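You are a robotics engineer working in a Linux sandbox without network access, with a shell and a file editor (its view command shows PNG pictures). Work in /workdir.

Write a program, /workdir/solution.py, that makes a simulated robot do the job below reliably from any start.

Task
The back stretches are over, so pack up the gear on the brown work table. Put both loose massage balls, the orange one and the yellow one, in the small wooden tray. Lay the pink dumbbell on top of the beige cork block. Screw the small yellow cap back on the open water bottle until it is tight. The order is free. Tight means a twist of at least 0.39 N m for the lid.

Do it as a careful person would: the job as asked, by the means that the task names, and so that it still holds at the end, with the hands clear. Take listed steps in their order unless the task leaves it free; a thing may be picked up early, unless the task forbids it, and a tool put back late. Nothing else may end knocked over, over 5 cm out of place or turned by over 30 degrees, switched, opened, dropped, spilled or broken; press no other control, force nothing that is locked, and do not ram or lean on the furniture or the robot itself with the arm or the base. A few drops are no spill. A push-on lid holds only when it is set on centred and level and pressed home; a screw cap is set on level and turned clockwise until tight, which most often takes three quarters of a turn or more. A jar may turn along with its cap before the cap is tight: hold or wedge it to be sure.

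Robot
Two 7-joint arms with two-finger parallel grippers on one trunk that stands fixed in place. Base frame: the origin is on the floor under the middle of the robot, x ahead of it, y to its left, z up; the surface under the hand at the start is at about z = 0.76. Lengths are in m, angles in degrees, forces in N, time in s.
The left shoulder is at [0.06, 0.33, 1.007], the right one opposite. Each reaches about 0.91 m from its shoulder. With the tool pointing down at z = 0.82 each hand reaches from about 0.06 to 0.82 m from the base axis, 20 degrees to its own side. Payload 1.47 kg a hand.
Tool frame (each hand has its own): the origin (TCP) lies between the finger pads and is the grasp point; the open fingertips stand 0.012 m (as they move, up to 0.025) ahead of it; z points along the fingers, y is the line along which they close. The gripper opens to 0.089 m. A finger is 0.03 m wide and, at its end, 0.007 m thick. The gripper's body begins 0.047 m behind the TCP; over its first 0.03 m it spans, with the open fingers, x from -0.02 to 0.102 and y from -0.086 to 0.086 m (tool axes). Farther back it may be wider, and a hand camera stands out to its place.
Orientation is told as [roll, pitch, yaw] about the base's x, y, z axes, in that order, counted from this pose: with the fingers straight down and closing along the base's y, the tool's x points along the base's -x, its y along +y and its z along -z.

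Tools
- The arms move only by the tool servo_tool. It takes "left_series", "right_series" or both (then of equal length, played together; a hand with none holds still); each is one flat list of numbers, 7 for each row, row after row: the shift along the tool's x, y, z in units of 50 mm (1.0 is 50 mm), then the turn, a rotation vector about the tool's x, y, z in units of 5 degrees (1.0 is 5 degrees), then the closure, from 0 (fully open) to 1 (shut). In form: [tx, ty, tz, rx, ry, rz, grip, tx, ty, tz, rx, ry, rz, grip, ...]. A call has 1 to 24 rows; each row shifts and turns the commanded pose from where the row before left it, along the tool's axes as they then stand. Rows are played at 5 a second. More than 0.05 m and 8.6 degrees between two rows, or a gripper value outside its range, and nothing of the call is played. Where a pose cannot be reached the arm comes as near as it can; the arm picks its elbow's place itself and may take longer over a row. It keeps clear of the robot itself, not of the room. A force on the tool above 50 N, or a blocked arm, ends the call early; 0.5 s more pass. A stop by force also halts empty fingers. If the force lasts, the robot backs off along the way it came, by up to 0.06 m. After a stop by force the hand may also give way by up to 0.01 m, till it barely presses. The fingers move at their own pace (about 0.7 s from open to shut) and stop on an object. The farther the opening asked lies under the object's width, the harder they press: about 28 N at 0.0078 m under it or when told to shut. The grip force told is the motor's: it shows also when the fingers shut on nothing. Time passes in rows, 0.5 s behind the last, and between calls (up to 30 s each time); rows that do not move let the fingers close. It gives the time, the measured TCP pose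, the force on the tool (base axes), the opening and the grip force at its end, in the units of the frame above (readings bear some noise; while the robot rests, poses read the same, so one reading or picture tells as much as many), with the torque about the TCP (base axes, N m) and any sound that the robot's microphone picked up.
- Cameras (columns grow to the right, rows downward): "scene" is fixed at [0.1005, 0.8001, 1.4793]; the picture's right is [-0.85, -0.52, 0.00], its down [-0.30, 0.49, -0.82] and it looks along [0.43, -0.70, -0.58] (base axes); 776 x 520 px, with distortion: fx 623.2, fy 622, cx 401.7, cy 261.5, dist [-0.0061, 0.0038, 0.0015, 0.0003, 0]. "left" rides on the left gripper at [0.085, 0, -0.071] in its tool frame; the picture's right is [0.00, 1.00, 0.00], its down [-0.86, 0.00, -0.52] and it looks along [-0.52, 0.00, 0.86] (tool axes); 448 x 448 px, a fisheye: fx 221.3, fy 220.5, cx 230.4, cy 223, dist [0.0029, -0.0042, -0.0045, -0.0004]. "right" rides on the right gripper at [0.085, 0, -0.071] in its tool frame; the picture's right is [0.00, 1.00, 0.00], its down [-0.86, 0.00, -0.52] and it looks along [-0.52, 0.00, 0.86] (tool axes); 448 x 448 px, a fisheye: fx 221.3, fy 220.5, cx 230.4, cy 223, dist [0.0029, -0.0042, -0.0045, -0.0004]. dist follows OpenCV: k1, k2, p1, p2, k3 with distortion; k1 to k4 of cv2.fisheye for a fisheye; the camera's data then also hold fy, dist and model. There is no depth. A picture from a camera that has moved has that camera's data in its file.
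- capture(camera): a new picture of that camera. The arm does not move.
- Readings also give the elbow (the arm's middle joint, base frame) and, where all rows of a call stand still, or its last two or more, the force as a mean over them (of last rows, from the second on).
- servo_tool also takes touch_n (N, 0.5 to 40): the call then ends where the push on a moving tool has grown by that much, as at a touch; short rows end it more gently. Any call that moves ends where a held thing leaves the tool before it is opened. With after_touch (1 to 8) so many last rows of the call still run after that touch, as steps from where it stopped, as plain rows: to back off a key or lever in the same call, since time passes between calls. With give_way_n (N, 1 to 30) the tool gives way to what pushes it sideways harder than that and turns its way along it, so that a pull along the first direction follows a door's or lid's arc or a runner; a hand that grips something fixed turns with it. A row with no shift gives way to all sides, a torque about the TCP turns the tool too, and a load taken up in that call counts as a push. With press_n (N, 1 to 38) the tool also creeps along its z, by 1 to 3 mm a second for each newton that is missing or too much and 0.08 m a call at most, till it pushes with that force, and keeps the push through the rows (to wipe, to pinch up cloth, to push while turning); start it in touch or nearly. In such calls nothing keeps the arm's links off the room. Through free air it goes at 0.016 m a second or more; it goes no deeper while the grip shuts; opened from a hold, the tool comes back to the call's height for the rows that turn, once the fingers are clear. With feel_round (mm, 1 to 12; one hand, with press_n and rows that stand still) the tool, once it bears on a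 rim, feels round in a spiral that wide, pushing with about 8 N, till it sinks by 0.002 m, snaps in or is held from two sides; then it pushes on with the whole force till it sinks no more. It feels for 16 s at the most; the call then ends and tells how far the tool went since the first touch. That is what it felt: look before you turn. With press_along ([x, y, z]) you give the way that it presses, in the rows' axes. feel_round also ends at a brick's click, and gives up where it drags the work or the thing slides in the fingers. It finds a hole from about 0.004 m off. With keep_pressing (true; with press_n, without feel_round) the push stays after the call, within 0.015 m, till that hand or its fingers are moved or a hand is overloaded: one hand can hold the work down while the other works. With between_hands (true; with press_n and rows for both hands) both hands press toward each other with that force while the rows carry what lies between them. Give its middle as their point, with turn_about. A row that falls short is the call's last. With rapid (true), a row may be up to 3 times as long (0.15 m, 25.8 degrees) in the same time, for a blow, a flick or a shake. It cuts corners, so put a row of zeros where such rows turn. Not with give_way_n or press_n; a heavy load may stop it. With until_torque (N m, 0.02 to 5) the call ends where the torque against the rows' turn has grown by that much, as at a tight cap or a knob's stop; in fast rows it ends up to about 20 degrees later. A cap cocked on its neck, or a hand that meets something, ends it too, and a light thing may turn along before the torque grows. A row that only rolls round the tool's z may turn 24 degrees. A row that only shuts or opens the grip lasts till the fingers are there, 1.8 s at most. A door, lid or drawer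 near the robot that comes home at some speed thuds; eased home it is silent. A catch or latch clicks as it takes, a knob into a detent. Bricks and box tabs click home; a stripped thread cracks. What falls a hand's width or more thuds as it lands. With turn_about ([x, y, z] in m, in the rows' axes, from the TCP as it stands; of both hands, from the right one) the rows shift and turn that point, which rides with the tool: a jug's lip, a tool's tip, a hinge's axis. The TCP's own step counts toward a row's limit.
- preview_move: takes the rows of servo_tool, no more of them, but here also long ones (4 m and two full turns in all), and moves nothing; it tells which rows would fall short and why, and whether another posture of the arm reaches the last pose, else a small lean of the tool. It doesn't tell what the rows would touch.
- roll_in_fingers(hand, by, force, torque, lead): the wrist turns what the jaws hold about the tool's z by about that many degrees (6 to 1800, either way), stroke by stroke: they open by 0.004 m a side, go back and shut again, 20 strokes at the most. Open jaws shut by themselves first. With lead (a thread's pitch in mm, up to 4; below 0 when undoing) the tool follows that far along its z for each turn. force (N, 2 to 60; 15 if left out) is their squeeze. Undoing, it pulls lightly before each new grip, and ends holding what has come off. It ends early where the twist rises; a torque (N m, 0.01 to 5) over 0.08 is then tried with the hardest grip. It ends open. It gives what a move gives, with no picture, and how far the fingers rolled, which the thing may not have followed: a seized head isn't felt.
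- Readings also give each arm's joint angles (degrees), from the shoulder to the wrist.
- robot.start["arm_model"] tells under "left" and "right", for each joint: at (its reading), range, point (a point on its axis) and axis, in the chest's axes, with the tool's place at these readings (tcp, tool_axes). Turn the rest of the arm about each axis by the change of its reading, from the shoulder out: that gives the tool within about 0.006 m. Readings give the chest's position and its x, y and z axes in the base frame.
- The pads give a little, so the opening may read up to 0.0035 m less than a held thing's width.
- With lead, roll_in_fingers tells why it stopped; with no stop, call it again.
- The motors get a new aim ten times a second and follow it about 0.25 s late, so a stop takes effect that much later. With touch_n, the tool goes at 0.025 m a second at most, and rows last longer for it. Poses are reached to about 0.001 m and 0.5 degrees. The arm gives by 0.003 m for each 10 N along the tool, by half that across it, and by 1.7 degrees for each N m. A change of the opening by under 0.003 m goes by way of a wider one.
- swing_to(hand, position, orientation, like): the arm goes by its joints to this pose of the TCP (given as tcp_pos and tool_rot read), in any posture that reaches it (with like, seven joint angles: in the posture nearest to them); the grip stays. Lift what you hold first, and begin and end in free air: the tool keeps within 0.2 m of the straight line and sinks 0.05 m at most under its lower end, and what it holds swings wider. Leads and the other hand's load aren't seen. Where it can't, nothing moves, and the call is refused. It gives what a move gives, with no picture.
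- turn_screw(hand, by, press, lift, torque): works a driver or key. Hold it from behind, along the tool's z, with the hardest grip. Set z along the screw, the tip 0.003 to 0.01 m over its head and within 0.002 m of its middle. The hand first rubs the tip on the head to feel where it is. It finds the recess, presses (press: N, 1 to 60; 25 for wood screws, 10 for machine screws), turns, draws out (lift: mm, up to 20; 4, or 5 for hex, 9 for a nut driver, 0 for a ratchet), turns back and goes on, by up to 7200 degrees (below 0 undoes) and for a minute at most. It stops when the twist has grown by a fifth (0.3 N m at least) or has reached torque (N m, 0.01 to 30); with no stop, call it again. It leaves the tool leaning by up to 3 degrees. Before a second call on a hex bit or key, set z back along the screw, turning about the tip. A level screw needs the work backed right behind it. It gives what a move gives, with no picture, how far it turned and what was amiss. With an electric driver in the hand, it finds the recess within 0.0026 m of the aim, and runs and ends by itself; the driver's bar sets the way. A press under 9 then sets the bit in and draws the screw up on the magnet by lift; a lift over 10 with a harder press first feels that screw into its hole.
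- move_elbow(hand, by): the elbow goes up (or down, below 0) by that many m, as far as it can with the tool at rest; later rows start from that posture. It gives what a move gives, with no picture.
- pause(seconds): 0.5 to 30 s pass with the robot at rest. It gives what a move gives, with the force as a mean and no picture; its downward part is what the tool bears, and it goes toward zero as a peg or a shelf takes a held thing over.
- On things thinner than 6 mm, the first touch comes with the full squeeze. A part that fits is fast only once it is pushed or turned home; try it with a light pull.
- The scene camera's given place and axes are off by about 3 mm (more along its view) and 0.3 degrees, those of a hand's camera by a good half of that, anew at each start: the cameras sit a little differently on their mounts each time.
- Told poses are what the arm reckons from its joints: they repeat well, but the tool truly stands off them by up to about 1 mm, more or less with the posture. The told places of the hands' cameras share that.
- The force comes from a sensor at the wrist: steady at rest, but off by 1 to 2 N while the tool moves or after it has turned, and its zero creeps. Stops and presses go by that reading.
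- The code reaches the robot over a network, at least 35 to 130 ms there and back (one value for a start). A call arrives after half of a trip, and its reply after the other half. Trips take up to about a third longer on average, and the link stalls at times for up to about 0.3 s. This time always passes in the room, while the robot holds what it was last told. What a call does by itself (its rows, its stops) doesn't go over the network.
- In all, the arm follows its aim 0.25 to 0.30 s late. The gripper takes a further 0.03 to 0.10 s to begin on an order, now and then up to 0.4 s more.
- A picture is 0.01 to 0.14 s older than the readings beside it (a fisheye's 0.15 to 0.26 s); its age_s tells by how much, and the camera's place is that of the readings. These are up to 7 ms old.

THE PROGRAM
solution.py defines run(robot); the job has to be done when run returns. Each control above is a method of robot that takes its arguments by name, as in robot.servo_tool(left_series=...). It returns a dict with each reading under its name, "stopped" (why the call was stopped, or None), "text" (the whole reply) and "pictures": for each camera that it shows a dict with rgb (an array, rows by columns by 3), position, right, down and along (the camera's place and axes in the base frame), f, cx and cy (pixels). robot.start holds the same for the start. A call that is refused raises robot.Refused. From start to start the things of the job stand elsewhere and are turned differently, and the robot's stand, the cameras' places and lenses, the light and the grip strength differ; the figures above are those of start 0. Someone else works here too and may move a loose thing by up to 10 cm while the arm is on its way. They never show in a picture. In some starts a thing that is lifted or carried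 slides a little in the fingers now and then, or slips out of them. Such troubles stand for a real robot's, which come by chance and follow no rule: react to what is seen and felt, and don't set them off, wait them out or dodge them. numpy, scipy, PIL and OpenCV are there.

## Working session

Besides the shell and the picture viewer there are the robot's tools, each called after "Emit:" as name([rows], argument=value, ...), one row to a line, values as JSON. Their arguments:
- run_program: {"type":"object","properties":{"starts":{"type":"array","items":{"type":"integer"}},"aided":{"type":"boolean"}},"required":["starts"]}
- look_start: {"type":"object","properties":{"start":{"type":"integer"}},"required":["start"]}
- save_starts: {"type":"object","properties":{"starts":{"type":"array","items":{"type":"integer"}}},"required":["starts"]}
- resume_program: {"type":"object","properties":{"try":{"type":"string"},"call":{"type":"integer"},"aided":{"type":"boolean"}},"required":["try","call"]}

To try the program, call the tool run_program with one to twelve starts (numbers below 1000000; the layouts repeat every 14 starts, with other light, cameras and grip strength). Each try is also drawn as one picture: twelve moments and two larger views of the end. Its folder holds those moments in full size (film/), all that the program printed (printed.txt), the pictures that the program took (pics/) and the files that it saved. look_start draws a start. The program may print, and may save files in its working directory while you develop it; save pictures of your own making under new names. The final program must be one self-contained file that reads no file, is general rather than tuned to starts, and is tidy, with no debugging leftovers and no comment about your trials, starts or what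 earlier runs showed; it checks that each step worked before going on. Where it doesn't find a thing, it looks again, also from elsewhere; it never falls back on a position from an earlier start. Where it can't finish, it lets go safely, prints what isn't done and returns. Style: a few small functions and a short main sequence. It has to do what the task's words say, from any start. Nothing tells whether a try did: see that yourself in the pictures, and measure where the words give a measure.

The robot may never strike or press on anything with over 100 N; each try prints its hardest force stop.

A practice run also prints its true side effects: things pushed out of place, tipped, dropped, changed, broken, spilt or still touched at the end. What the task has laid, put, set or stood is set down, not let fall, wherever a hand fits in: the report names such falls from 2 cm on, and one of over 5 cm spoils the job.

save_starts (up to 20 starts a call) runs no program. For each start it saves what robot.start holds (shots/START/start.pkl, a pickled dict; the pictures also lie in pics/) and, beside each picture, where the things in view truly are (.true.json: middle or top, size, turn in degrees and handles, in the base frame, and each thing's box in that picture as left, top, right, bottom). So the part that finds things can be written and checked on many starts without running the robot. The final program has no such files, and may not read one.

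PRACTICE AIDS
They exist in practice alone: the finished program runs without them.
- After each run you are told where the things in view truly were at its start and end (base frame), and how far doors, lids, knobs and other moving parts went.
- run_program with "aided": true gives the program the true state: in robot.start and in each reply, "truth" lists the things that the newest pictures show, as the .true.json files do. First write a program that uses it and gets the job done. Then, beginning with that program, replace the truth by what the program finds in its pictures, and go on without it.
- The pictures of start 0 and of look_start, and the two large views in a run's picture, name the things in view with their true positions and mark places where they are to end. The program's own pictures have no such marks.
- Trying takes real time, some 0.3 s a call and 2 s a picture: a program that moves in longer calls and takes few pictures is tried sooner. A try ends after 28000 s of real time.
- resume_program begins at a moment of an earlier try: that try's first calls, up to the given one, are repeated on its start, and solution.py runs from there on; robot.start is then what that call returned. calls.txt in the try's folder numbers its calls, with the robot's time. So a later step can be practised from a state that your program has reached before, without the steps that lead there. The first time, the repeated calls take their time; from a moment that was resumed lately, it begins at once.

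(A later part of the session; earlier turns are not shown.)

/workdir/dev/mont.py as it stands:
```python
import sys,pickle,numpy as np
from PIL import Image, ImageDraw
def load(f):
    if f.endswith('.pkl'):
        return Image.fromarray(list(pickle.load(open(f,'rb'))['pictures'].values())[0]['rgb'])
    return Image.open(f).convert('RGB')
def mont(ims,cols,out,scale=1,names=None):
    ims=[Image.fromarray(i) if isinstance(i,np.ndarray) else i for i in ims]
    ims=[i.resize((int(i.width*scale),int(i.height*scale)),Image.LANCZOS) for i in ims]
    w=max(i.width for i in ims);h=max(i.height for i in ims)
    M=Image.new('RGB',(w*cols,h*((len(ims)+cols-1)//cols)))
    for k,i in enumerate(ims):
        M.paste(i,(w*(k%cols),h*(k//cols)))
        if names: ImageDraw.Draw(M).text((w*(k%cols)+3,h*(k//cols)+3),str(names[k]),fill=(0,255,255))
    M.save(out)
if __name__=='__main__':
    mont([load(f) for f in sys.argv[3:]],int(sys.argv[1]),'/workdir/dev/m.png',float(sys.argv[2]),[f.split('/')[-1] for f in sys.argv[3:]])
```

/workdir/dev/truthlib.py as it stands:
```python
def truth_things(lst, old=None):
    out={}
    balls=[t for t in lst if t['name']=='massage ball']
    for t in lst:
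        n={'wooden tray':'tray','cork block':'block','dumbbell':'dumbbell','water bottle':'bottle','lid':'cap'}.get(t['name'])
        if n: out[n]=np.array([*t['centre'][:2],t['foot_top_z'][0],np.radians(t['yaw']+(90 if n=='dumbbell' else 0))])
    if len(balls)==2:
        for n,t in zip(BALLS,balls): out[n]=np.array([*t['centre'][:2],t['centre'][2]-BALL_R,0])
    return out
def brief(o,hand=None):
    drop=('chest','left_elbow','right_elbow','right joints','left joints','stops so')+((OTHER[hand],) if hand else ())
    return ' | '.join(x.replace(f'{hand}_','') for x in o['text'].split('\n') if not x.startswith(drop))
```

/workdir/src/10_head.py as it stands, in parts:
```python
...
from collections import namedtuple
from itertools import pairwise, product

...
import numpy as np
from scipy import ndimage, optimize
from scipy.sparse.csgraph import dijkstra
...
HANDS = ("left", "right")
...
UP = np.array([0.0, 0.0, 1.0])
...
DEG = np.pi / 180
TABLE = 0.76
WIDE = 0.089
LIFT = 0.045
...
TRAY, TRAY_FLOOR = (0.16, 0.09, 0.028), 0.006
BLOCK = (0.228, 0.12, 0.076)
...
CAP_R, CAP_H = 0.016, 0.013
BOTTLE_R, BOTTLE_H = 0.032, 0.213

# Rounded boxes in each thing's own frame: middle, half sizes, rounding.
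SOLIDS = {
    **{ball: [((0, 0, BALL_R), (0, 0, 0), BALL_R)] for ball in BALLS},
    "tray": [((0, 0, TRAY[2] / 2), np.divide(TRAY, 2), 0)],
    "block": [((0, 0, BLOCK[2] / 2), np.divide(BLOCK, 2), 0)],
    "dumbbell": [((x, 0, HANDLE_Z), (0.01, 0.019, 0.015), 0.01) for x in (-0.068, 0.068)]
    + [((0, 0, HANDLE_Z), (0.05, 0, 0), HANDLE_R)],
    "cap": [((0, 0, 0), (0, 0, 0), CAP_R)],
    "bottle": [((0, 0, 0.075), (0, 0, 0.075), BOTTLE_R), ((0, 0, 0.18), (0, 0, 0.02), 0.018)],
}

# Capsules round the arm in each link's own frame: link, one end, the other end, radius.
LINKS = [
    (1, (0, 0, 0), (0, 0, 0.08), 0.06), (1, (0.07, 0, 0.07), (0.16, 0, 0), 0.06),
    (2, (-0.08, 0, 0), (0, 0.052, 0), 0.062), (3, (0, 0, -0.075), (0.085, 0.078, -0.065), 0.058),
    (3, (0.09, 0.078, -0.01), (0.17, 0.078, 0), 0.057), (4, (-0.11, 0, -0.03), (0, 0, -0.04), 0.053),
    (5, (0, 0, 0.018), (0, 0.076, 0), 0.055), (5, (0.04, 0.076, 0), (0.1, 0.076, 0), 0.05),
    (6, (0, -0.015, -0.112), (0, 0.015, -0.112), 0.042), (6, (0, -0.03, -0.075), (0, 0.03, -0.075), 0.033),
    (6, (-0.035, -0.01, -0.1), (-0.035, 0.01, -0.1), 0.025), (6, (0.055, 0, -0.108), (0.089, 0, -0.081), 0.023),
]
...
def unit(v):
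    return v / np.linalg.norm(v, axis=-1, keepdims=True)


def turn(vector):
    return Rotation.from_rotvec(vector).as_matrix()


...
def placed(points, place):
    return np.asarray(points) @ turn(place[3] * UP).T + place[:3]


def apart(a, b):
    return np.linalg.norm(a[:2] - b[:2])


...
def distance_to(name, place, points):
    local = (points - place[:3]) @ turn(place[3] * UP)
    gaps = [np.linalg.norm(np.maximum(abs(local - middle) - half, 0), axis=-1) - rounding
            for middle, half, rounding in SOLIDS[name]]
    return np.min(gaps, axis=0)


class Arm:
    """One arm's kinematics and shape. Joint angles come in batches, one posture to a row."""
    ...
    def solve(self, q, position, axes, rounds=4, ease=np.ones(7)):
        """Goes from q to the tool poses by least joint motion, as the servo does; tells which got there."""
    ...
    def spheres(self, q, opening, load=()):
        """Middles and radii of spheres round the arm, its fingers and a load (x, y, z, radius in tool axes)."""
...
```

View /workdir/dev/m.png

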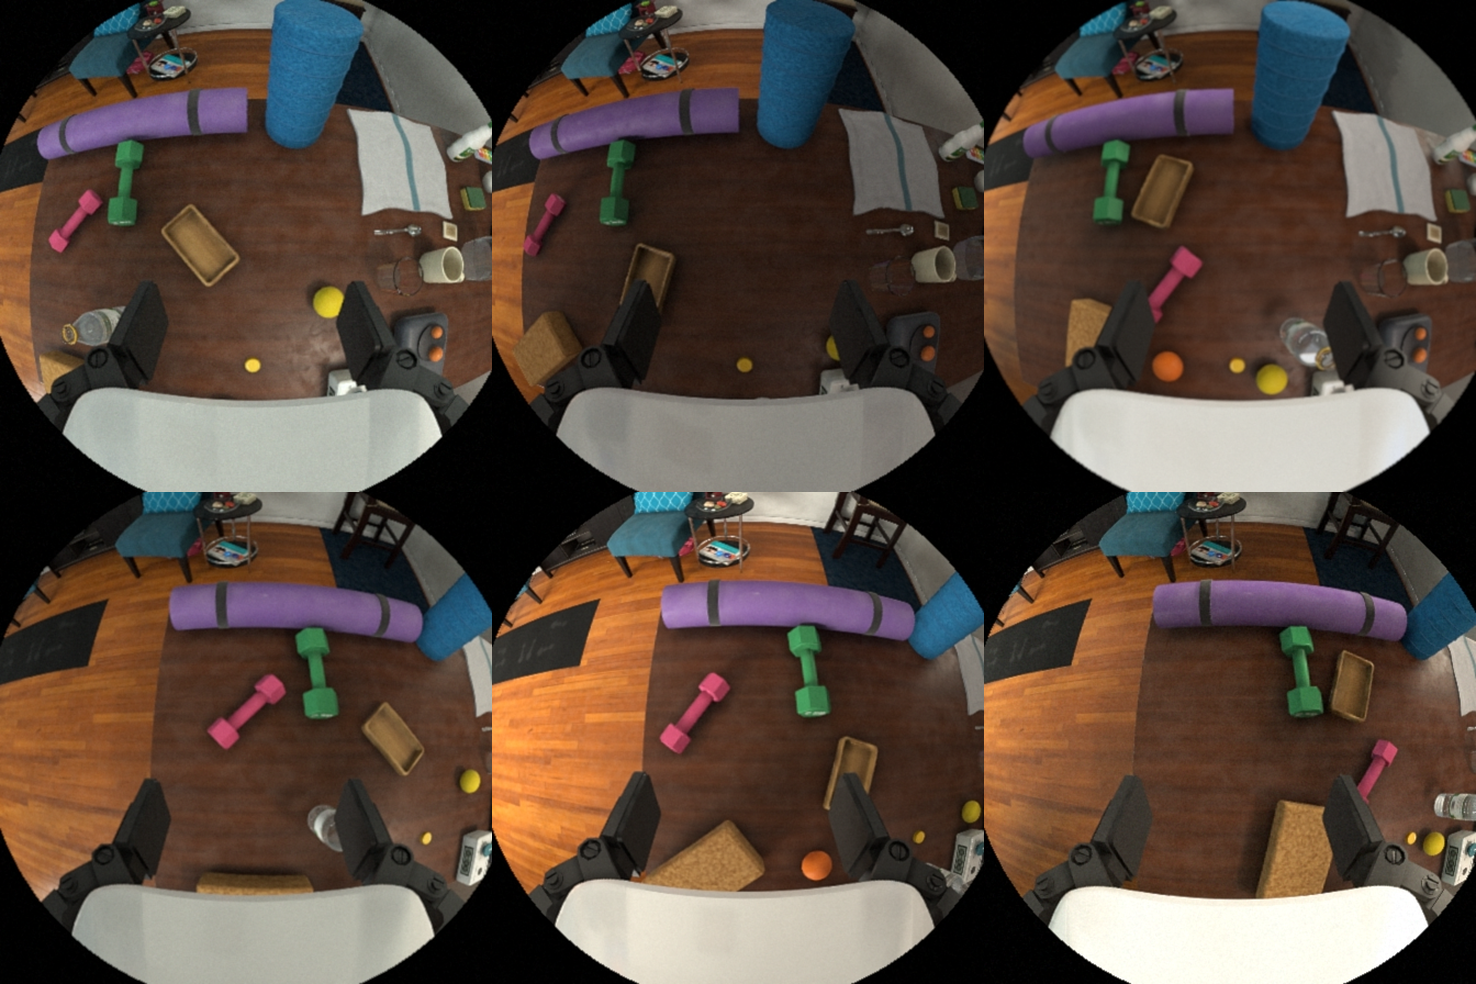

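```bash
cd /workdir; cat > src/20_vision.py <<'E'
# ---------------------------------------------------------------- vision

def band(radii, heights, angles):
    return np.array([(r * np.cos(a), r * np.sin(a), z) for r, z, a in product(radii, heights, angles)])


@cache
def coloured_parts(name):
    """Points on the convex parts that bear a thing's colour; of the clear bottle, that is its neck ring."""
    round_about = np.linspace(0, 2 * np.pi, 25)
    if name == "cap":
        return [band([CAP_R], (0, CAP_H - 0.001), round_about)]
    if name == "bottle":
        return [band(RING_R, RING_Z, round_about[i:i + 3]) for i in range(0, 24, 2)]
    sphere = np.vstack([band([np.cos(a)], [np.sin(a)], round_about) for a in np.linspace(-1.4, 1.4, 9)])
    return [np.vstack([corner + rounding * sphere
                       for corner in np.unique(middle + np.array([*product((-1, 1), repeat=3)]) * half, axis=0)])
            for middle, half, rounding in SOLIDS[name]]


def silhouette(parts, size):
    """Fills the convex parts, given in pixels, on a square picture."""
    picture = np.zeros((4 * size, 4 * size), np.uint8)
    for part in parts:
        cv2.fillConvexPoly(picture, cv2.convexHull(np.round(32 * part + 12).astype(np.int32)), 255, shift=3)
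    return cv2.resize(picture, (size, size), interpolation=cv2.INTER_AREA) / np.float32(255)


def ramp(values, zero, one):
    return np.clip((values - zero) / (one - zero), 0, 1)


class View:
    """A picture with its camera. Hue and brightness are counted against those of the bare table in it."""

    def __init__(self, camera):
        self.camera, self.position = camera, np.asarray(camera["position"])
        smooth = cv2.GaussianBlur(camera["rgb"].astype(np.float32) / 255, (0, 0), 0.7)
        hue, self.saturation, value = cv2.split(cv2.cvtColor(smooth, cv2.COLOR_RGB2HSV))
        hue = (hue + 90) % 360 - 90
        samples = self.sample(cv2.merge([hue, self.saturation, value]), GRID[8:-20, 20:-20, 0]).reshape(-1, 3)
        wood = samples[(abs(samples[:, 0] - 18) < 9) & (samples[:, 1] > 0.3) & (samples[:, 2] > 0.1)]
        table_hue, _, table_value = np.median(wood, axis=0) if len(wood) > 50 else (19, 0.5, 0.3)
        self.hue, self.value = hue - np.float32(0.7 * (table_hue - 19)), value / np.float32(table_value)
        self.ground = self.likeness("ground")

    def likeness(self, name):
        low, high, saturation, value = COLOURS[name]
        return (ramp(self.hue, *low) * ramp(self.hue, *high)
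                * ramp(self.saturation, *saturation) * ramp(self.value, *value))

    def sample(self, image, points):
        """What an image of this view holds where a sheet of points in space shows; 0 outside it."""
        camera, k = self.camera, self.camera["dist"]
        x, y, z = np.moveaxis((points - self.position) @ np.c_[camera["right"], camera["down"], camera["along"]], -1, 0)
        if camera["model"] == "fisheye":
            radius = np.hypot(x, y) + 1e-9
            angle = np.arctan2(radius, z)
            scale = angle * np.polyval([*k[::-1], 1], angle ** 2) / radius
            x, y = x * scale, y * scale
        else:
            x, y = np.clip([x, y] / np.maximum(z, 1e-3), -2, 2)
            r2 = x * x + y * y
            scale = np.polyval([k[4], k[1], k[0], 1], r2) + 2 * (k[2] * y + k[3] * x)
            x, y = x * scale + k[3] * r2, y * scale + k[2] * r2
        columns, rows = np.float32([camera["f"] * x + camera["cx"], camera["fy"] * y + camera["cy"]])
        return cv2.remap(image, columns, rows, cv2.INTER_LINEAR)

    def evidence(self, name, points):
        """How much the points show a thing's colour, and how much that counts: little where it may be hidden."""
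        colour = self.likeness(name)
        weight = np.clip(colour + self.ground, 1 if name == "bottle" else 0.1, 1)
        return cv2.split(self.sample(cv2.merge([colour, weight]), points))


def close_up(view, name, place, size=80):
    """Cuts out the surroundings of a place; gives the evidence there and a function that draws the thing."""
    points = placed(np.vstack(coloured_parts(name)), place)
    middle = points.mean(axis=0)
    pixel = 2 * (np.linalg.norm(points - middle, axis=1).max() + 0.012) / size
    along, depth = unit(middle - view.position), np.linalg.norm(middle - view.position)
    right = unit(np.cross(view.camera["down"], along))
    axes = np.array([right, np.cross(along, right)])
    sheet = middle + (np.mgrid[:size, :size].T - size / 2) * pixel @ axes

    def draw(at):
        rays = [placed(part, at) - view.position for part in coloured_parts(name)]
        return silhouette([ray @ axes.T / (ray @ along)[:, None] * depth / pixel + size / 2 for ray in rays], size)

    return *view.evidence(name, sheet), draw


def fit(name, views, place, free_height=False):
    """Moves a thing's outline until it covers its colour in the views; gives the place and the match (0 to 1)."""
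    crops = [close_up(view, name, place) for view in views]
    free = np.diag([0.001, 0.001, 0.001, 0.015])[[True, True, free_height, name in OBLONG]]

    def misfit(at, blur):
        return np.concatenate([cv2.GaussianBlur(weight * (draw(at) - colour), (0, 0), blur).ravel()
                               for colour, weight, draw in crops])

    for blur in (5, 5, 3, 2, 1.5, 1.5):
        now = misfit(place, blur)
        slopes = np.array([misfit(place + step / 2, blur) - misfit(place - step / 2, blur) for step in free])
        place = place - np.clip(np.linalg.solve(slopes @ slopes.T + 1e-3 * np.eye(len(free)), slopes @ now), -8, 8) @ free
    common, either = 0, 0
    for colour, weight, draw in crops:
        shape = draw(place)
        around = cv2.dilate(shape, np.ones((15, 15), np.uint8))
        common += (weight * np.minimum(shape, colour)).sum()
        either += (weight * around * np.maximum(shape, colour)).sum() + 0.05 * shape.sum() / len(crops)
    return place, common / max(either, 1)


def guesses(name, views, foot, count=3, cell=0.004):
    """Likely places of a thing standing at the height foot: where the views agree on its colour and footprint."""
    parts = coloured_parts(name)
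    (x0, y0, _), (x1, y1, _) = GRID[0, 0, 0], GRID[-1, -1, 0]
    x, y = np.mgrid[x0:x1:cell, y0:y1:cell]

    def agreement(colour, height):
        seen = np.array([view.evidence(colour, np.dstack([x, y, 0 * x + foot + height])) for view in views])
        return seen.prod(axis=1).sum(axis=0) / (seen[:, 1].sum(axis=0) + np.float32(0.3))

    evidence, scores = agreement(name, np.vstack(parts)[:, 2].mean()), []
    headings = np.arange(0, np.pi, 10 * DEG) if name in OBLONG else [0]
    for heading in headings:
        inside = silhouette([(part @ turn(heading * UP).T)[:, 1::-1] / cell + 40 for part in parts], 81)
        around = cv2.dilate(inside, np.ones((9, 9), np.uint8)) - inside
        scores.append(cv2.filter2D(evidence ** 2, -1, inside / inside.sum() - around / around.sum()))
    if name == "bottle":
        scores = [cv2.GaussianBlur(evidence, (0, 0), 3.5) * cv2.GaussianBlur(agreement("label", 0.1), (0, 0), 4) ** 2]
    scores = np.array(scores)
    for _ in range(count):
        k, i, j = np.unravel_index(scores.argmax(), scores.shape)
        yield np.array([x[i, j], y[i, j], foot, headings[k]])
        scores[:, np.hypot(x - x[i, j], y - y[i, j]) < 0.05] = -1


def map_clutter(views, things):
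    """The distance from each cell of GRID to whatever else stands on the table."""
    solid = np.ones(GRID.shape[:3], bool)
    for view in views:
        known = view.ground + view.likeness("dumbbell") + view.likeness("cap")
        for level in range(GRID.shape[2]):
            solid[..., level] &= view.sample(known, GRID[:, :, level]) < 0.5
    for name, place in things.items():
        solid &= distance_to(name, place, GRID) > (0.03 if name == "bottle" else 0.01)
    solid = ndimage.binary_opening(solid, np.ones((2, 2, 1)))
    solid[..., 2:] = np.logical_and.accumulate(solid[..., 2:], axis=2)
    solid[..., :2] = solid[..., 2:3]
    return (ndimage.distance_transform_edt(~solid) - 0.7) * CELL


E
python3 - <<'E'
s=open('/workdir/src/10_head.py').read()
s=s.replace("from itertools","from functools import cache\nfrom itertools").replace("ndimage, optimize","ndimage")
s=s.replace("BOTTLE_R, BOTTLE_H = 0.032, 0.213\n",'''BOTTLE_R, BOTTLE_H = 0.032, 0.213
RING_R, RING_Z = (0.0125, 0.0155), (0.1965, 0.2015)
OBLONG = ("tray", "block", "dumbbell")

# The space over the table that is searched and mapped.
CELL = 0.01
GRID = np.moveaxis(np.mgrid[0.3:1.2:CELL, -0.7:0.62:CELL, TABLE:TABLE + 0.42:CELL], 0, -1)

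# Ramps (from no to yes) for the lower end of the hue, its upper end, the saturation and the brightness.
COLOURS = {
    "orange ball": ((8, 13), (38, 32), (0.64, 0.74), (0.7, 1.2)),
    "yellow ball": ((33, 40), (75, 66), (0.35, 0.55), (0.5, 0.9)),
    "cap": ((30, 38), (72, 64), (0.3, 0.5), (0.5, 0.9)),
    "bottle": ((28, 36), (72, 64), (0.25, 0.5), (0.7, 1.2)),
    "dumbbell": ((-42, -32), (2, -6), (0.3, 0.45), (0.4, 0.7)),
    "block": ((24, 28), (44, 39), (0.28, 0.38), (0.6, 1.0)),
    "tray": ((23.5, 27.5), (44, 39), (0.25, 0.35), (0.4, 0.9)),
    "label": ((-92, -91), (272, 271), (0.4, 0.25), (0.8, 1.2)),
    "ground": ((-2, 5), (44, 39), (0.15, 0.25), (0.2, 0.4)),
}
''')
s=s.replace("np.divide(TRAY, 2), 0)","np.divide(TRAY, 2) - 0.005, 0.005)").replace("np.divide(BLOCK, 2), 0)","np.divide(BLOCK, 2) - 0.007, 0.007)")
open('/workdir/src/10_head.py','w').write(s)
E
cat > dev/vt.py <<'E'
import sys; sys.path.insert(0,'dev')
for f in ('src/10_head.py','src/20_vision.py','dev/truthlib.py'): exec(open(f).read())
from mont import mont
import pickle,json,time
np.set_printoptions(suppress=True,linewidth=200,precision=2)
def truth(s):
    T={}
    for k in (s%14,s%14+14,s%14+28):
        if k<40:
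            for c in ('scene','left','right'):
                l=json.load(open(f'shots/{k}/pics/000_{c}.true.json'))['things']; l=[t for t in l if not(t['name']=='dumbbell' and t['size'][1]>.18)]
                for n,p in truth_things(l).items(): T.setdefault(n,p)
    if s%14==13: T['cap']=np.array([.57,-.17,.76,0])
    if s%14==3: T['cap']=np.array([.52,-.22,.76,0])
    return T
def views_of(s):
    st=pickle.load(open(f'shots/{s}/start.pkl','rb')); V=[View(c) for c in st['pictures'].values()]
    if s in (3,6,9,11,13,16): V+=[View(list(pickle.load(open(f'runs/009_start{s}/p00{k}.pkl','rb'))['pictures'].values())[0]) for k in (3,4)]
    return V
if __name__=='__main__':
  for s in range(40):
    T=truth(s); t=time.time(); V=views_of(s); line=f'{s:2d} '
    for n in SOLIDS:
        r=[fit(n,V,g) for g in guesses(n,V,TABLE,2)]
        p,q=r[0]; e=apart(p,T[n])*1000 if n in T else -1; a=np.degrees((p[3]-T[n][3]+np.pi/2)%np.pi-np.pi/2) if n in OBLONG else None
        line+=f'| {n[:3]} {e:4.1f}'+(f' {a:4.1f}' if a is not None else '')+f' q{q:.2f}/{r[1][1] if apart(r[1][0],p)>.03 else 0:.2f} '
    print(line,round(time.time()-t,1),flush=True)
E
python3 dev/vt.py
```

```text
 0 | ora  0.8 q0.81/0.54 | yel  1.9 q0.75/0.00 | tra  2.5 -0.6 q0.89/0.68 | blo 488.9  5.4 q0.44/0.91 | dum  2.9  0.0 q0.74/0.00 | cap  1.0 q0.73/0.51 | bot  1.4 q0.38/0.21  1.3
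 1 | ora  1.3 q0.80/0.50 | yel  1.4 q0.80/0.18 | tra  1.9  0.3 q0.86/0.62 | blo  5.1  0.9 q0.84/0.00 | dum  3.7 -0.3 q0.77/0.00 | cap  2.2 q0.60/0.56 | bot 556.5 q0.35/0.31  1.2
 2 | ora  5.6 q0.81/0.55 | yel  4.5 q0.81/0.25 | tra  6.5 -0.2 q0.87/0.65 | blo  3.4 -0.6 q0.93/0.56 | dum  4.4 -0.6 q0.85/0.00 | cap  3.7 q0.83/0.55 | bot 15.6 q0.19/0.19  1.2
 3 | ora  2.8 q0.81/0.53 | yel  2.1 q0.82/0.26 | tra  0.4 -0.1 q0.89/0.60 | blo 480.5 -48.8 q0.41/0.42 | dum  0.5 -0.6 q0.82/0.00 | cap  1.3 q0.76/0.54 | bot  1.0 q0.36/0.17  1.7
 4 | ora  0.9 q0.82/0.51 | yel  1.7 q0.83/0.23 | tra  3.8  0.1 q0.83/0.62 | blo  2.0  0.5 q0.91/0.00 | dum  1.7  0.4 q0.82/0.00 | cap  1.8 q0.77/0.54 | bot  1.1 q0.37/0.21  1.1
 5 | ora  2.4 q0.75/0.54 | yel  3.2 q0.77/0.22 | tra  2.6  0.1 q0.76/0.62 | blo  0.9  0.2 q0.87/0.57 | dum  2.6  0.3 q0.73/0.00 | cap  2.5 q0.80/0.54 | bot  3.5 q0.22/0.11  1.0
 6 | ora  3.6 q0.76/0.48 | yel  2.7 q0.79/0.23 | tra  1.1  1.0 q0.80/0.63 | blo  3.3 -0.4 q0.85/0.00 | dum  1.5 -0.1 q0.78/0.00 | cap  3.1 q0.75/0.56 | bot  4.4 q0.28/0.18  1.7
 7 | ora  3.3 q0.84/0.39 | yel  2.6 q0.82/0.26 | tra  0.6 -0.6 q0.89/0.65 | blo 446.2 17.3 q0.44/0.87 | dum  0.7  0.1 q0.78/0.45 | cap  1.9 q0.78/0.54 | bot  1.7 q0.44/0.17  1.0
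 8 | ora  2.6 q0.78/0.62 | yel  2.2 q0.72/0.25 | tra  0.5  0.3 q0.89/0.64 | blo 304.6 53.7 q0.42/0.41 | dum  1.0  1.0 q0.77/0.00 | cap  2.4 q0.69/0.56 | bot 638.8 q0.27/0.39  0.9
 9 | ora  1.2 q0.77/0.54 | yel  2.3 q0.82/0.25 | tra  1.6 -0.2 q0.87/0.58 | blo  8.7 -0.2 q0.84/0.41 | dum  1.3  0.7 q0.81/0.00 | cap  1.7 q0.73/0.56 | bot  1.6 q0.29/0.12  1.3
10 | ora  2.4 q0.81/0.49 | yel  4.1 q0.73/0.21 | tra  3.0 -0.9 q0.89/0.60 | blo  2.2  0.1 q0.94/0.51 | dum  4.6  1.3 q0.78/0.00 | cap  2.6 q0.81/0.54 | bot  6.7 q0.35/0.24  1.0
11 | ora  1.1 q0.72/0.53 | yel  0.2 q0.82/0.24 | tra  3.1 -0.6 q0.86/0.62 | blo  2.3 -0.3 q0.88/0.47 | dum  3.5 -0.4 q0.76/0.00 | cap  1.3 q0.72/0.55 | bot  5.0 q0.25/0.28  1.5
12 | ora  4.6 q0.78/0.52 | yel  6.3 q0.77/0.26 | tra  5.4  1.0 q0.85/0.57 | blo  3.5  0.4 q0.91/0.44 | dum  5.1 -0.6 q0.82/0.00 | cap  5.5 q0.76/0.53 | bot  3.6 q0.45/0.20  1.3
13 | ora  2.1 q0.77/0.46 | yel  1.2 q0.79/0.24 | tra  0.4 -0.6 q0.84/0.60 | blo  3.5  0.1 q0.92/0.00 | dum  2.5  0.0 q0.83/0.00 | cap  0.8 q0.74/0.54 | bot  2.8 q0.30/0.19  1.4
14 | ora  2.0 q0.82/0.57 | yel  5.3 q0.72/0.31 | tra  3.6  0.0 q0.85/0.66 | blo 486.1  2.0 q0.46/0.44 | dum  3.0  0.1 q0.78/0.00 | cap  2.8 q0.70/0.53 | bot  2.3 q0.33/0.21  0.9
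15 | ora  4.2 q0.87/0.53 | yel  3.0 q0.82/0.26 | tra  2.6 -0.5 q0.89/0.63 | blo  2.4  0.7 q0.91/0.42 | dum  3.7 -0.1 q0.80/0.00 | cap  3.6 q0.71/0.55 | bot 622.7 q0.25/0.44  0.9
16 | ora  0.6 q0.80/0.46 | yel  2.3 q0.79/0.23 | tra  1.2 -0.9 q0.82/0.58 | blo  2.2  0.1 q0.88/0.57 | dum  3.3  0.3 q0.80/0.00 | cap  1.4 q0.72/0.54 | bot 12.2 q0.12/0.19  1.4
17 | ora  1.0 q0.77/0.64 | yel  4.1 q0.72/0.26 | tra 435.4 -39.3 q0.66/0.63 | blo  1.3  0.5 q0.90/0.00 | dum  3.2 -0.5 q0.74/0.00 | cap  1.9 q0.64/0.53 | bot  0.4 q0.38/0.28  1.0
18 | ora  2.3 q0.85/0.56 | yel  1.2 q0.85/0.22 | tra  2.5  0.5 q0.79/0.62 | blo  0.7  1.1 q0.92/0.00 | dum  1.4  0.6 q0.83/0.00 | cap  1.9 q0.81/0.55 | bot 715.0 q0.23/0.47  1.0
19 | ora  2.2 q0.81/0.64 | yel  2.8 q0.80/0.27 | tra  1.5  0.5 q0.85/0.62 | blo  2.8  0.4 q0.91/0.00 | dum  2.1  0.5 q0.83/0.00 | cap  1.9 q0.79/0.55 | bot  1.6 q0.48/0.19  1.0
20 | ora  4.0 q0.88/0.61 | yel  3.5 q0.87/0.24 | tra  3.7  0.1 q0.93/0.65 | blo  0.6 -1.4 q0.91/0.41 | dum  6.0 -0.7 q0.69/0.35 | cap  3.2 q0.83/0.57 | bot 450.3 q0.34/0.53  1.0
21 | ora  3.0 q0.80/0.54 | yel  4.1 q0.83/0.28 | tra  1.1 -0.2 q0.89/0.65 | blo 456.1 16.0 q0.42/0.43 | dum  1.5 -0.7 q0.78/0.40 | cap  2.6 q0.78/0.56 | bot  2.1 q0.34/0.24  1.1
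22 | ora  2.5 q0.85/0.45 | yel  4.6 q0.60/0.23 | tra  1.2  0.7 q0.91/0.62 | blo 319.3 70.3 q0.42/0.91 | dum  1.4  0.5 q0.81/0.00 | cap  3.1 q0.78/0.45 | bot  1.0 q0.39/0.24  1.3
23 | ora  4.3 q0.88/0.60 | yel  4.4 q0.86/0.28 | tra  3.5 -0.1 q0.88/0.64 | blo  2.9 -0.0 q0.92/0.00 | dum  2.8  0.1 q0.84/0.00 | cap  3.4 q0.74/0.55 | bot 460.9 q0.24/0.47  1.3
24 | ora  2.4 q0.80/0.61 | yel  4.5 q0.72/0.25 | tra  3.8 -1.1 q0.89/0.60 | blo  1.2  0.2 q0.93/0.41 | dum  3.6  0.7 q0.82/0.00 | cap  3.8 q0.74/0.51 | bot  5.4 q0.34/0.21  1.3
25 | ora  1.4 q0.86/0.54 | yel  1.2 q0.88/0.21 | tra  3.3 -0.2 q0.83/0.61 | blo  1.0 -0.1 q0.94/0.54 | dum  2.5 -0.4 q0.78/0.00 | cap  1.4 q0.83/0.55 | bot  3.3 q0.46/0.24  1.3
26 | ora  1.9 q0.72/0.42 | yel  4.5 q0.76/0.23 | tra  2.8  1.2 q0.89/0.62 | blo  3.0  0.3 q0.88/0.57 | dum  3.2  0.1 q0.84/0.00 | cap  2.8 q0.71/0.56 | bot  0.9 q0.39/0.19  1.3
27 | ora  2.1 q0.85/0.51 | yel  3.4 q0.80/0.00 | tra  2.0  0.9 q0.83/0.62 | blo 527.1 -29.5 q0.42/0.42 | dum  2.3  0.1 q0.81/0.00 | cap  1.5 q0.73/0.52 | bot  1.2 q0.48/0.23  1.1
28 | ora  2.9 q0.80/0.52 | yel  3.7 q0.73/0.25 | tra  3.2 -0.1 q0.90/0.65 | blo 485.4 -0.5 q0.46/0.43 | dum  3.8 -1.1 q0.78/0.45 | cap  2.4 q0.77/0.50 | bot  2.4 q0.41/0.25  0.9
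29 | ora  2.6 q0.82/0.55 | yel  1.9 q0.84/0.23 | tra  3.4 -0.4 q0.88/0.59 | blo  1.1  0.5 q0.89/0.51 | dum  0.8 -0.0 q0.82/0.00 | cap  1.8 q0.72/0.55 | bot 807.5 q0.12/0.36  1.1
30 | ora  2.9 q0.82/0.51 | yel  1.9 q0.85/0.23 | tra  4.4 -1.6 q0.84/0.58 | blo  2.4 -0.5 q0.94/0.59 | dum  1.7 -0.5 q0.84/0.00 | cap  1.8 q0.76/0.58 | bot 13.8 q0.20/0.18  1.2
31 | ora  3.4 q0.86/0.47 | yel  1.7 q0.80/0.24 | tra  2.6  1.0 q0.86/0.65 | blo  2.1  0.3 q0.94/0.00 | dum  1.4 -1.4 q0.78/0.30 | cap  1.7 q0.74/0.53 | bot  4.0 q0.27/0.19  1.0
32 | ora  2.9 q0.84/0.53 | yel  3.1 q0.84/0.00 | tra  2.9 -0.1 q0.85/0.63 | blo  1.8  1.0 q0.93/0.00 | dum  2.2  0.5 q0.83/0.00 | cap  2.6 q0.79/0.54 | bot  2.3 q0.50/0.24  1.2
33 | ora  3.4 q0.76/0.58 | yel  3.8 q0.72/0.22 | tra  2.8 -0.1 q0.81/0.58 | blo  8.1  0.1 q0.86/0.56 | dum  5.1  1.1 q0.74/0.00 | cap  3.3 q0.69/0.56 | bot  2.4 q0.32/0.17  1.1
34 | ora  3.1 q0.84/0.59 | yel  3.8 q0.84/0.23 | tra  3.5  0.1 q0.86/0.59 | blo  2.4 -0.6 q0.89/0.51 | dum  0.9 -1.0 q0.84/0.00 | cap  3.2 q0.73/0.55 | bot  2.8 q0.39/0.21  1.4
35 | ora  3.2 q0.83/0.55 | yel  3.6 q0.83/0.24 | tra  3.1 -0.1 q0.88/0.61 | blo 442.4 18.9 q0.42/0.90 | dum  3.8 -0.7 q0.81/0.00 | cap  2.3 q0.79/0.56 | bot  3.9 q0.42/0.18  1.4
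36 | ora  1.7 q0.86/0.44 | yel  1.6 q0.80/0.26 | tra  1.0  0.2 q0.92/0.66 | blo 320.8 53.5 q0.43/0.93 | dum  1.3  0.6 q0.84/0.00 | cap  1.4 q0.82/0.53 | bot 664.1 q0.30/0.40  1.0
37 | ora  4.9 q0.85/0.48 | yel  3.4 q0.86/0.23 | tra  4.8  0.4 q0.77/0.61 | blo  2.2  0.1 q0.89/0.00 | dum  2.3  0.3 q0.84/0.00 | cap  3.9 q0.76/0.57 | bot  1.8 q0.49/0.22  1.4
38 | ora  3.8 q0.76/0.61 | yel  9.8 q0.75/0.27 | tra  4.9 -0.2 q0.87/0.61 | blo  7.0 -0.5 q0.89/0.40 | dum  8.9  0.2 q0.77/0.00 | cap  4.4 q0.66/0.58 | bot  7.7 q0.26/0.19  1.5
39 | ora  6.3 q0.83/0.38 | yel  6.1 q0.85/0.26 | tra  6.4 -1.3 q0.83/0.62 | blo  5.4 -0.4 q0.92/0.00 | dum  4.5 -1.0 q0.85/0.00 | cap  6.0 q0.76/0.56 | bot  6.4 q0.31/0.14  1.4
```

```bash
cd /workdir; python3 - <<'E'
s=open('src/20_vision.py').read()
i=s.index('class View'); j=s.index('def map_clutter')
s=s[:i]+'''class View:
    """A picture with its camera. Hue and brightness are counted against those of the bare table in it."""

    def __init__(self, camera, robot_spheres):
        self.camera, self.position = camera, np.asarray(camera["position"])
        smooth = cv2.GaussianBlur(camera["rgb"].astype(np.float32) / 255, (0, 0), 0.7)
        hue, self.saturation, value = cv2.split(cv2.cvtColor(smooth, cv2.COLOR_RGB2HSV))
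        hue = (hue + 90) % 360 - 90
        samples = self.sample(cv2.merge([hue, self.saturation, value]), GRID[8:-20, 20:-20, 0]).reshape(-1, 3)
        wood = samples[(abs(samples[:, 0] - 18) < 9) & (samples[:, 1] > 0.3) & (samples[:, 2] > 0.1)]
        table_hue, _, table_value = np.median(wood, axis=0) if len(wood) > 50 else (19, 0.5, 0.3)
        self.hue, self.value = hue - np.float32(0.7 * (table_hue - 19)), value / np.float32(table_value)
        self.ground, self.free = self.likeness("ground"), np.ones_like(value)
        for middle, radius in robot_spheres:
            ray = middle - self.position
            if np.linalg.norm(ray) > radius + 0.03 and unit(ray) @ camera["along"] > 0.3:
                self.blot(self.free, middle + radius * sphere())

    def likeness(self, name):
        low, high, saturation, value = COLOURS[name]
        return (ramp(self.hue, *low) * ramp(self.hue, *high)
                * ramp(self.saturation, *saturation) * ramp(self.value, *value))

    def project(self, points):
        camera, k = self.camera, self.camera["dist"]
        x, y, z = np.moveaxis((points - self.position) @ np.c_[camera["right"], camera["down"], camera["along"]], -1, 0)
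        if camera["model"] == "fisheye":
            radius = np.hypot(x, y) + 1e-9
            angle = np.arctan2(radius, z)
            scale = angle * np.polyval([*k[::-1], 1], np.minimum(angle, 1.4) ** 2) / radius
            x, y = x * scale, y * scale
        else:
            x, y = np.clip([x, y] / np.maximum(z, 1e-3), -2, 2)
            r2 = x * x + y * y
            scale = np.polyval([k[4], k[1], k[0], 1], r2) + 2 * (k[2] * y + k[3] * x)
            x, y = x * scale + k[3] * r2, y * scale + k[2] * r2
        return np.float32(np.stack([camera["f"] * x + camera["cx"], camera["fy"] * y + camera["cy"]], axis=-1))

    def sample(self, image, sheet):
        """What an image of this view holds where a sheet of points in space shows; 0 outside it."""
        return cv2.remap(image, self.project(sheet), None, cv2.INTER_LINEAR)

    def blot(self, image, points):
        outline = cv2.convexHull(np.round(self.project(points)).astype(np.int32))
        cv2.fillConvexPoly(image, outline, 0)
        cv2.polylines(image, [outline], True, 0, 4)

    def evidence(self, name, things):
        """An image of how much each pixel has a thing's colour and how much it counts: not where it may be hidden."""
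        colour = self.likeness(name)
        weight = self.free * np.clip(colour + self.ground, 1 if name in ("bottle", "cap") else 0.3, 1)
        for other, place in things.items():
            if other != name and (name in SUPPORTS or other not in SUPPORTS):
                for part in coloured_parts(other):
                    self.blot(weight, placed(part, place))
        return cv2.merge([colour, weight])


def close_up(view, evidence, name, place, size=96):
    """Cuts out the surroundings of a place: colour, weight and a function that draws the thing there."""
    points = placed(np.vstack(coloured_parts(name)), place)
    middle = points.mean(axis=0)
    pixel = 2 * (1.2 * np.linalg.norm(points - middle, axis=1).max() + 0.009) / size
    along, depth = unit(middle - view.position), np.linalg.norm(middle - view.position)
    right = unit(np.cross(view.camera["down"], along))
    axes = np.array([right, np.cross(along, right)])
    sheet = middle + (np.mgrid[:size, :size].T - size / 2) * pixel @ axes

    def draw(at):
        rays = [placed(part, at) - view.position for part in coloured_parts(name)]
        return silhouette([ray @ axes.T / (ray @ along)[:, None] * depth / pixel + size / 2 for ray in rays], size)

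    return *cv2.split(view.sample(evidence, sheet)), draw


def fit(name, views, things, place, free_height=False):
    """Moves a thing's outline until it covers its colour in the views; gives the place and the match (0 to 1)."""
    crops = [close_up(view, view.evidence(name, things), name, place) for view in views]
    free = np.diag([0.001, 0.001, 0.001, 0.015])[[True, True, free_height, name in OBLONG]]

    def misfit(at, blur):
        return np.concatenate([cv2.GaussianBlur(weight * (draw(at) - colour), (0, 0), blur).ravel()
                               for colour, weight, draw in crops])

    for blur in (6, 5, 4, 3, 2, 2):
        slopes = np.array([misfit(place + step / 2, blur) - misfit(place - step / 2, blur) for step in free])
        steps = np.linalg.solve(slopes @ slopes.T + 1e-3 * np.eye(len(free)), slopes @ misfit(place, blur))
        place = place - np.clip(steps, -8, 8) @ free
    common, either = 0, 1
    for colour, weight, draw in crops:
        shape = draw(place)
        around = cv2.dilate(shape, np.ones((25, 25), np.uint8))
        common += (weight * np.minimum(shape, colour)).sum()
        either += (weight * around * np.maximum(shape, colour)).sum() + 0.08 * shape.sum() / len(crops)
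    return place, common / either


def guesses(name, views, things, foot, count=3, cell=0.004):
    """Likely places of a thing standing at the height foot: where the views agree on its colour and footprint."""
    parts = coloured_parts(name)
    (x0, y0, _), (x1, y1, _) = GRID[0, 0, 0], GRID[-1, -1, 0]
    x, y = np.mgrid[x0:x1:cell, y0:y1:cell]

    def agreement(colour, height):
        sheet = np.dstack([x, y, np.full_like(x, foot + height)])
        shown, weight = np.moveaxis([view.sample(view.evidence(colour, things), sheet) for view in views], -1, 0)
        return (shown * weight).sum(axis=0) / (weight.sum(axis=0) + np.float32(0.1))

    agreed, scores = agreement(name, np.vstack(parts)[:, 2].mean()), []
    headings = np.arange(0, np.pi, 10 * DEG) if name in OBLONG else [0]
    for heading in headings:
        inside = silhouette([(part @ turn(heading * UP).T)[:, 1::-1] / cell + 40 for part in parts], 81)
        around = cv2.dilate(inside, np.ones((9, 9), np.uint8)) - inside
        scores.append(cv2.filter2D(agreed ** 3, -1, inside / inside.sum() - 0.6 * around / around.sum()))
    if name == "bottle":
        body = np.prod([cv2.GaussianBlur(agreement("label", height), (0, 0), 4) for height in (0.05, 0.11)], axis=0)
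        scores = [cv2.GaussianBlur(agreed ** 2, (0, 0), 3.5) * body]
    scores = np.array(scores)
    for _ in range(count):
        k, i, j = np.unravel_index(scores.argmax(), scores.shape)
        yield np.array([x[i, j], y[i, j], foot, headings[k]])
        scores[:, np.hypot(x - x[i, j], y - y[i, j]) < 0.06] = -1


def find(name, views, things, feet=(TABLE,)):
    """A thing's best place in the views, and the match."""
    return max((fit(name, views, things, guess) for foot in feet for guess in guesses(name, views, things, foot)),
               key=lambda found: found[1])


'''+s[j:]
s=s.replace('''@cache
def coloured_parts''','''@cache
def sphere():
    return np.vstack([band([np.cos(a)], [np.sin(a)], ROUND) for a in np.linspace(-1.4, 1.4, 9)])


@cache
def coloured_parts''').replace("    round_about = np.linspace(0, 2 * np.pi, 25)\n","").replace("    sphere = np.vstack([band([np.cos(a)], [np.sin(a)], round_about) for a in np.linspace(-1.4, 1.4, 9)])\n","").replace("round_about","ROUND").replace("rounding * sphere\n","rounding * sphere()\n")
open('src/20_vision.py','w').write(s)
s=open('src/10_head.py').read()
s=s.replace('TABLE = 0.76\n','ROUND = np.linspace(0, 2 * np.pi, 25)\nTABLE = 0.76\n').replace('OBLONG = ("tray", "block", "dumbbell")','SUPPORTS = ("block", "tray")\nOBLONG = (*SUPPORTS, "dumbbell")')
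open('src/10_head.py','w').write(s)
s=open('dev/vt.py').read()
i=s.index('def views_of')
s=s[:i]+'''ST={}
def start_of(s):
    if s not in ST: ST[s]=pickle.load(open(f'shots/{s}/start.pkl','rb'))
    return ST[s]
ARMS={h:Arm(start_of(0),h) for h in HANDS}
def body(o): return [x for h in HANDS for m,r in [ARMS[h].spheres(np.radians([o[h+'_joint angles']]),o[h+'_grip_width'])] for x in zip(m[0],r)]
def pview(f):
    o=pickle.load(open(f,'rb')); v=View(list(o['pictures'].values())[0],body(o)); v.o=o; return v
def views_of(s):
    st=start_of(s); V=[View(c,body(st)) for c in st['pictures'].values()]
    if s in (3,6,9,11,13,16): V+=[pview(f'runs/009_start{s}/p00{k}.pkl') for k in (3,4)]
    return V
def overlay(v,name,things,place,size=200):
    c,w,draw=close_up(v,v.evidence(name,things),name,place,size)
    rgb=np.dstack(close_up(v,v.camera['rgb'],name,place,size)[:3]).copy()
    e=(np.dstack([c,c*w,w*.4+c*w*.6])*255).astype(np.uint8)
    cs=cv2.findContours((draw(place)>.5).astype(np.uint8),cv2.RETR_LIST,cv2.CHAIN_APPROX_NONE)[0]
    for i in (rgb,e): cv2.drawContours(i,cs,-1,(0,255,0),1)
    return np.vstack([rgb,e])
ORDER=['orange ball','yellow ball','dumbbell','block','tray','bottle','cap']
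if __name__=='__main__':
  R={n:[] for n in ORDER}
  for s in range(40):
    T=truth(s); t=time.time(); V=views_of(s); th={}
    for n in ORDER:
        r=sorted([fit(n,V,th,g) for g in guesses(n,V,th,TABLE)],key=lambda x:-x[1])
        p,q=r[0]; th[n]=p; e=apart(p,T[n])*1000; a=np.degrees((p[3]-T[n][3]+np.pi/2)%np.pi-np.pi/2) if n in OBLONG else 0
        R[n].append((e,abs(a),q,max([x[1] for x in r if apart(x[0],p)>.03]+[0])))
        if e>9: print(s,n,R[n][-1],p)
  for n,v in R.items(): print(n,*[np.percentile(np.array(v)[:,i],[0,10,50,90,100]) for i in range(4)])
  print(time.time()-t)
'''
open('dev/vt.py','w').write(s)
E
python3 dev/vt.py; cat > dev/t.py <<'E'
exec(open('dev/vt.py').read().split("if __name__")[0])
T=truth(0); ims=[];names=[]
for f,n in [('002_start0/a2','cap'),('002_start0/a7','bottle'),('002_start0/a7','dumbbell'),('002_start0/a7','block'),('002_start0/a7','orange ball'),('002_start0/a9','tray'),('002_start0/a10','tray'),('002_start0/a9','yellow ball'),('006_start0/p019','bottle'),('006_start0/p024','bottle'),('006_start0/p025','bottle'),('006_start0/p015','bottle'),('006_start0/p041','dumbbell'),('006_start0/p025','cap')]:
    v=pview(f'runs/{f}.pkl'); th=dict(T)
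    if f.startswith('006'): th['cap']=np.r_[np.array(v.o['right_tcp_pos'])-0.0264*UP,0]
    p,q=fit(n,[v],th,th[n]); p2,q2=fit(n,[v],th,th[n],True)
    print(f,n,(p-th[n])*1000,round(q,2),(p2-th[n])*1000,round(q2,2)); ims.append(overlay(v,n,th,p2)); names.append(n)
mont(ims,7,'dev/m.png',1,names)
E
python3 dev/t.py
```

```text
4 yellow ball (np.float64(9.842897366602779), 0, np.float32(0.87948185), np.float32(0.22373293)) [ 0.77 -0.34  0.76  0.  ]
5 bottle (np.float64(631.8212593421364), 0, np.float32(0.2049564), np.float32(0.20173849)) [ 0.75 -0.51  0.76  0.  ]
8 block (np.float64(9.534821483442911), np.float64(0.2643500530376918), np.float32(0.8257992), 0) [0.56 0.31 0.76 0.13]
10 bottle (np.float64(406.2785630415413), 0, np.float32(0.39722657), np.float32(0.36864245)) [ 0.97 -0.48  0.76  0.  ]
14 yellow ball (np.float64(17.692797966612343), 0, np.float32(0.8142258), np.float32(0.27879578)) [ 0.88 -0.23  0.76  0.  ]
14 tray (np.float64(15.047046735688346), np.float64(0.4490430455623156), np.float32(0.85495526), 0) [ 0.89 -0.04  0.76  1.6 ]
17 yellow ball (np.float64(18.957908298458932), 0, np.float32(0.7791324), np.float32(0.2546033)) [ 0.67 -0.39  0.76  0.  ]
17 dumbbell (np.float64(11.724830891554461), np.float64(0.09598585072501677), np.float32(0.7586301), 0) [0.84 0.23 0.76 2.36]
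31 bottle (np.float64(609.270228249052), 0, np.float32(0.31385309), np.float32(0.3091613)) [ 0.76 -0.52  0.76  0.  ]
36 bottle (np.float64(491.94393294126445), 0, np.float32(0.4906367), np.float32(0.39130813)) [ 0.63 -0.42  0.76  0.  ]
38 yellow ball (np.float64(11.166799443264125), 0, np.float32(0.7760156), np.float32(0.27404508)) [ 0.83 -0.3   0.76  0.  ]
38 dumbbell (np.float64(9.12195767644073), np.float64(0.4050106369485561), np.float32(0.7698537), 0) [0.78 0.25 0.76 2.91]
orange ball [0.68 1.24 2.55 4.35 6.3 ] [0. 0. 0. 0. 0.] [0.71 0.76 0.81 0.85 0.87] [0.36 0.43 0.5  0.58 0.67]
yellow ball [ 0.23  1.34  3.55  8.54 18.96] [0. 0. 0. 0. 0.] [0.73 0.78 0.82 0.88 0.88] [0.18 0.21 0.24 0.27 0.28]
dumbbell [ 0.3   0.85  2.51  5.43 11.72] [0.01 0.03 0.38 0.87 1.48] [0.76 0.77 0.81 0.83 0.85] [0.   0.   0.   0.   0.42]
block [0.25 0.7  2.44 6.28 9.53] [0.   0.04 0.35 0.9  1.64] [0.79 0.82 0.88 0.92 0.93] [0.   0.   0.   0.52 0.55]
tray [ 0.34  1.21  2.94  6.09 15.05] [0.01 0.08 0.48 1.28 2.07] [0.74 0.83 0.87 0.9  0.92] [0.   0.   0.   0.46 0.52]
bottle [  0.35   1.04   2.5   46.39 631.82] [0. 0. 0. 0. 0.] [0.2  0.31 0.4  0.49 0.52] [0.11 0.17 0.25 0.34 0.39]
cap [0.82 1.27 2.4  3.8  6.05] [0. 0. 0. 0. 0.] [0.52 0.62 0.74 0.8  0.82] [0.09 0.19 0.25 0.32 0.38]
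2.0590901374816895Traceback (most recent call last):
  File "/workdir/dev/t.py", line 4, in <module>
    v=pview(f'runs/{f}.pkl'); th=dict(T)
  File "<string>", line 23, in pview
  File "<string>", line 21, in body
KeyError: 'left_joint angles'
```

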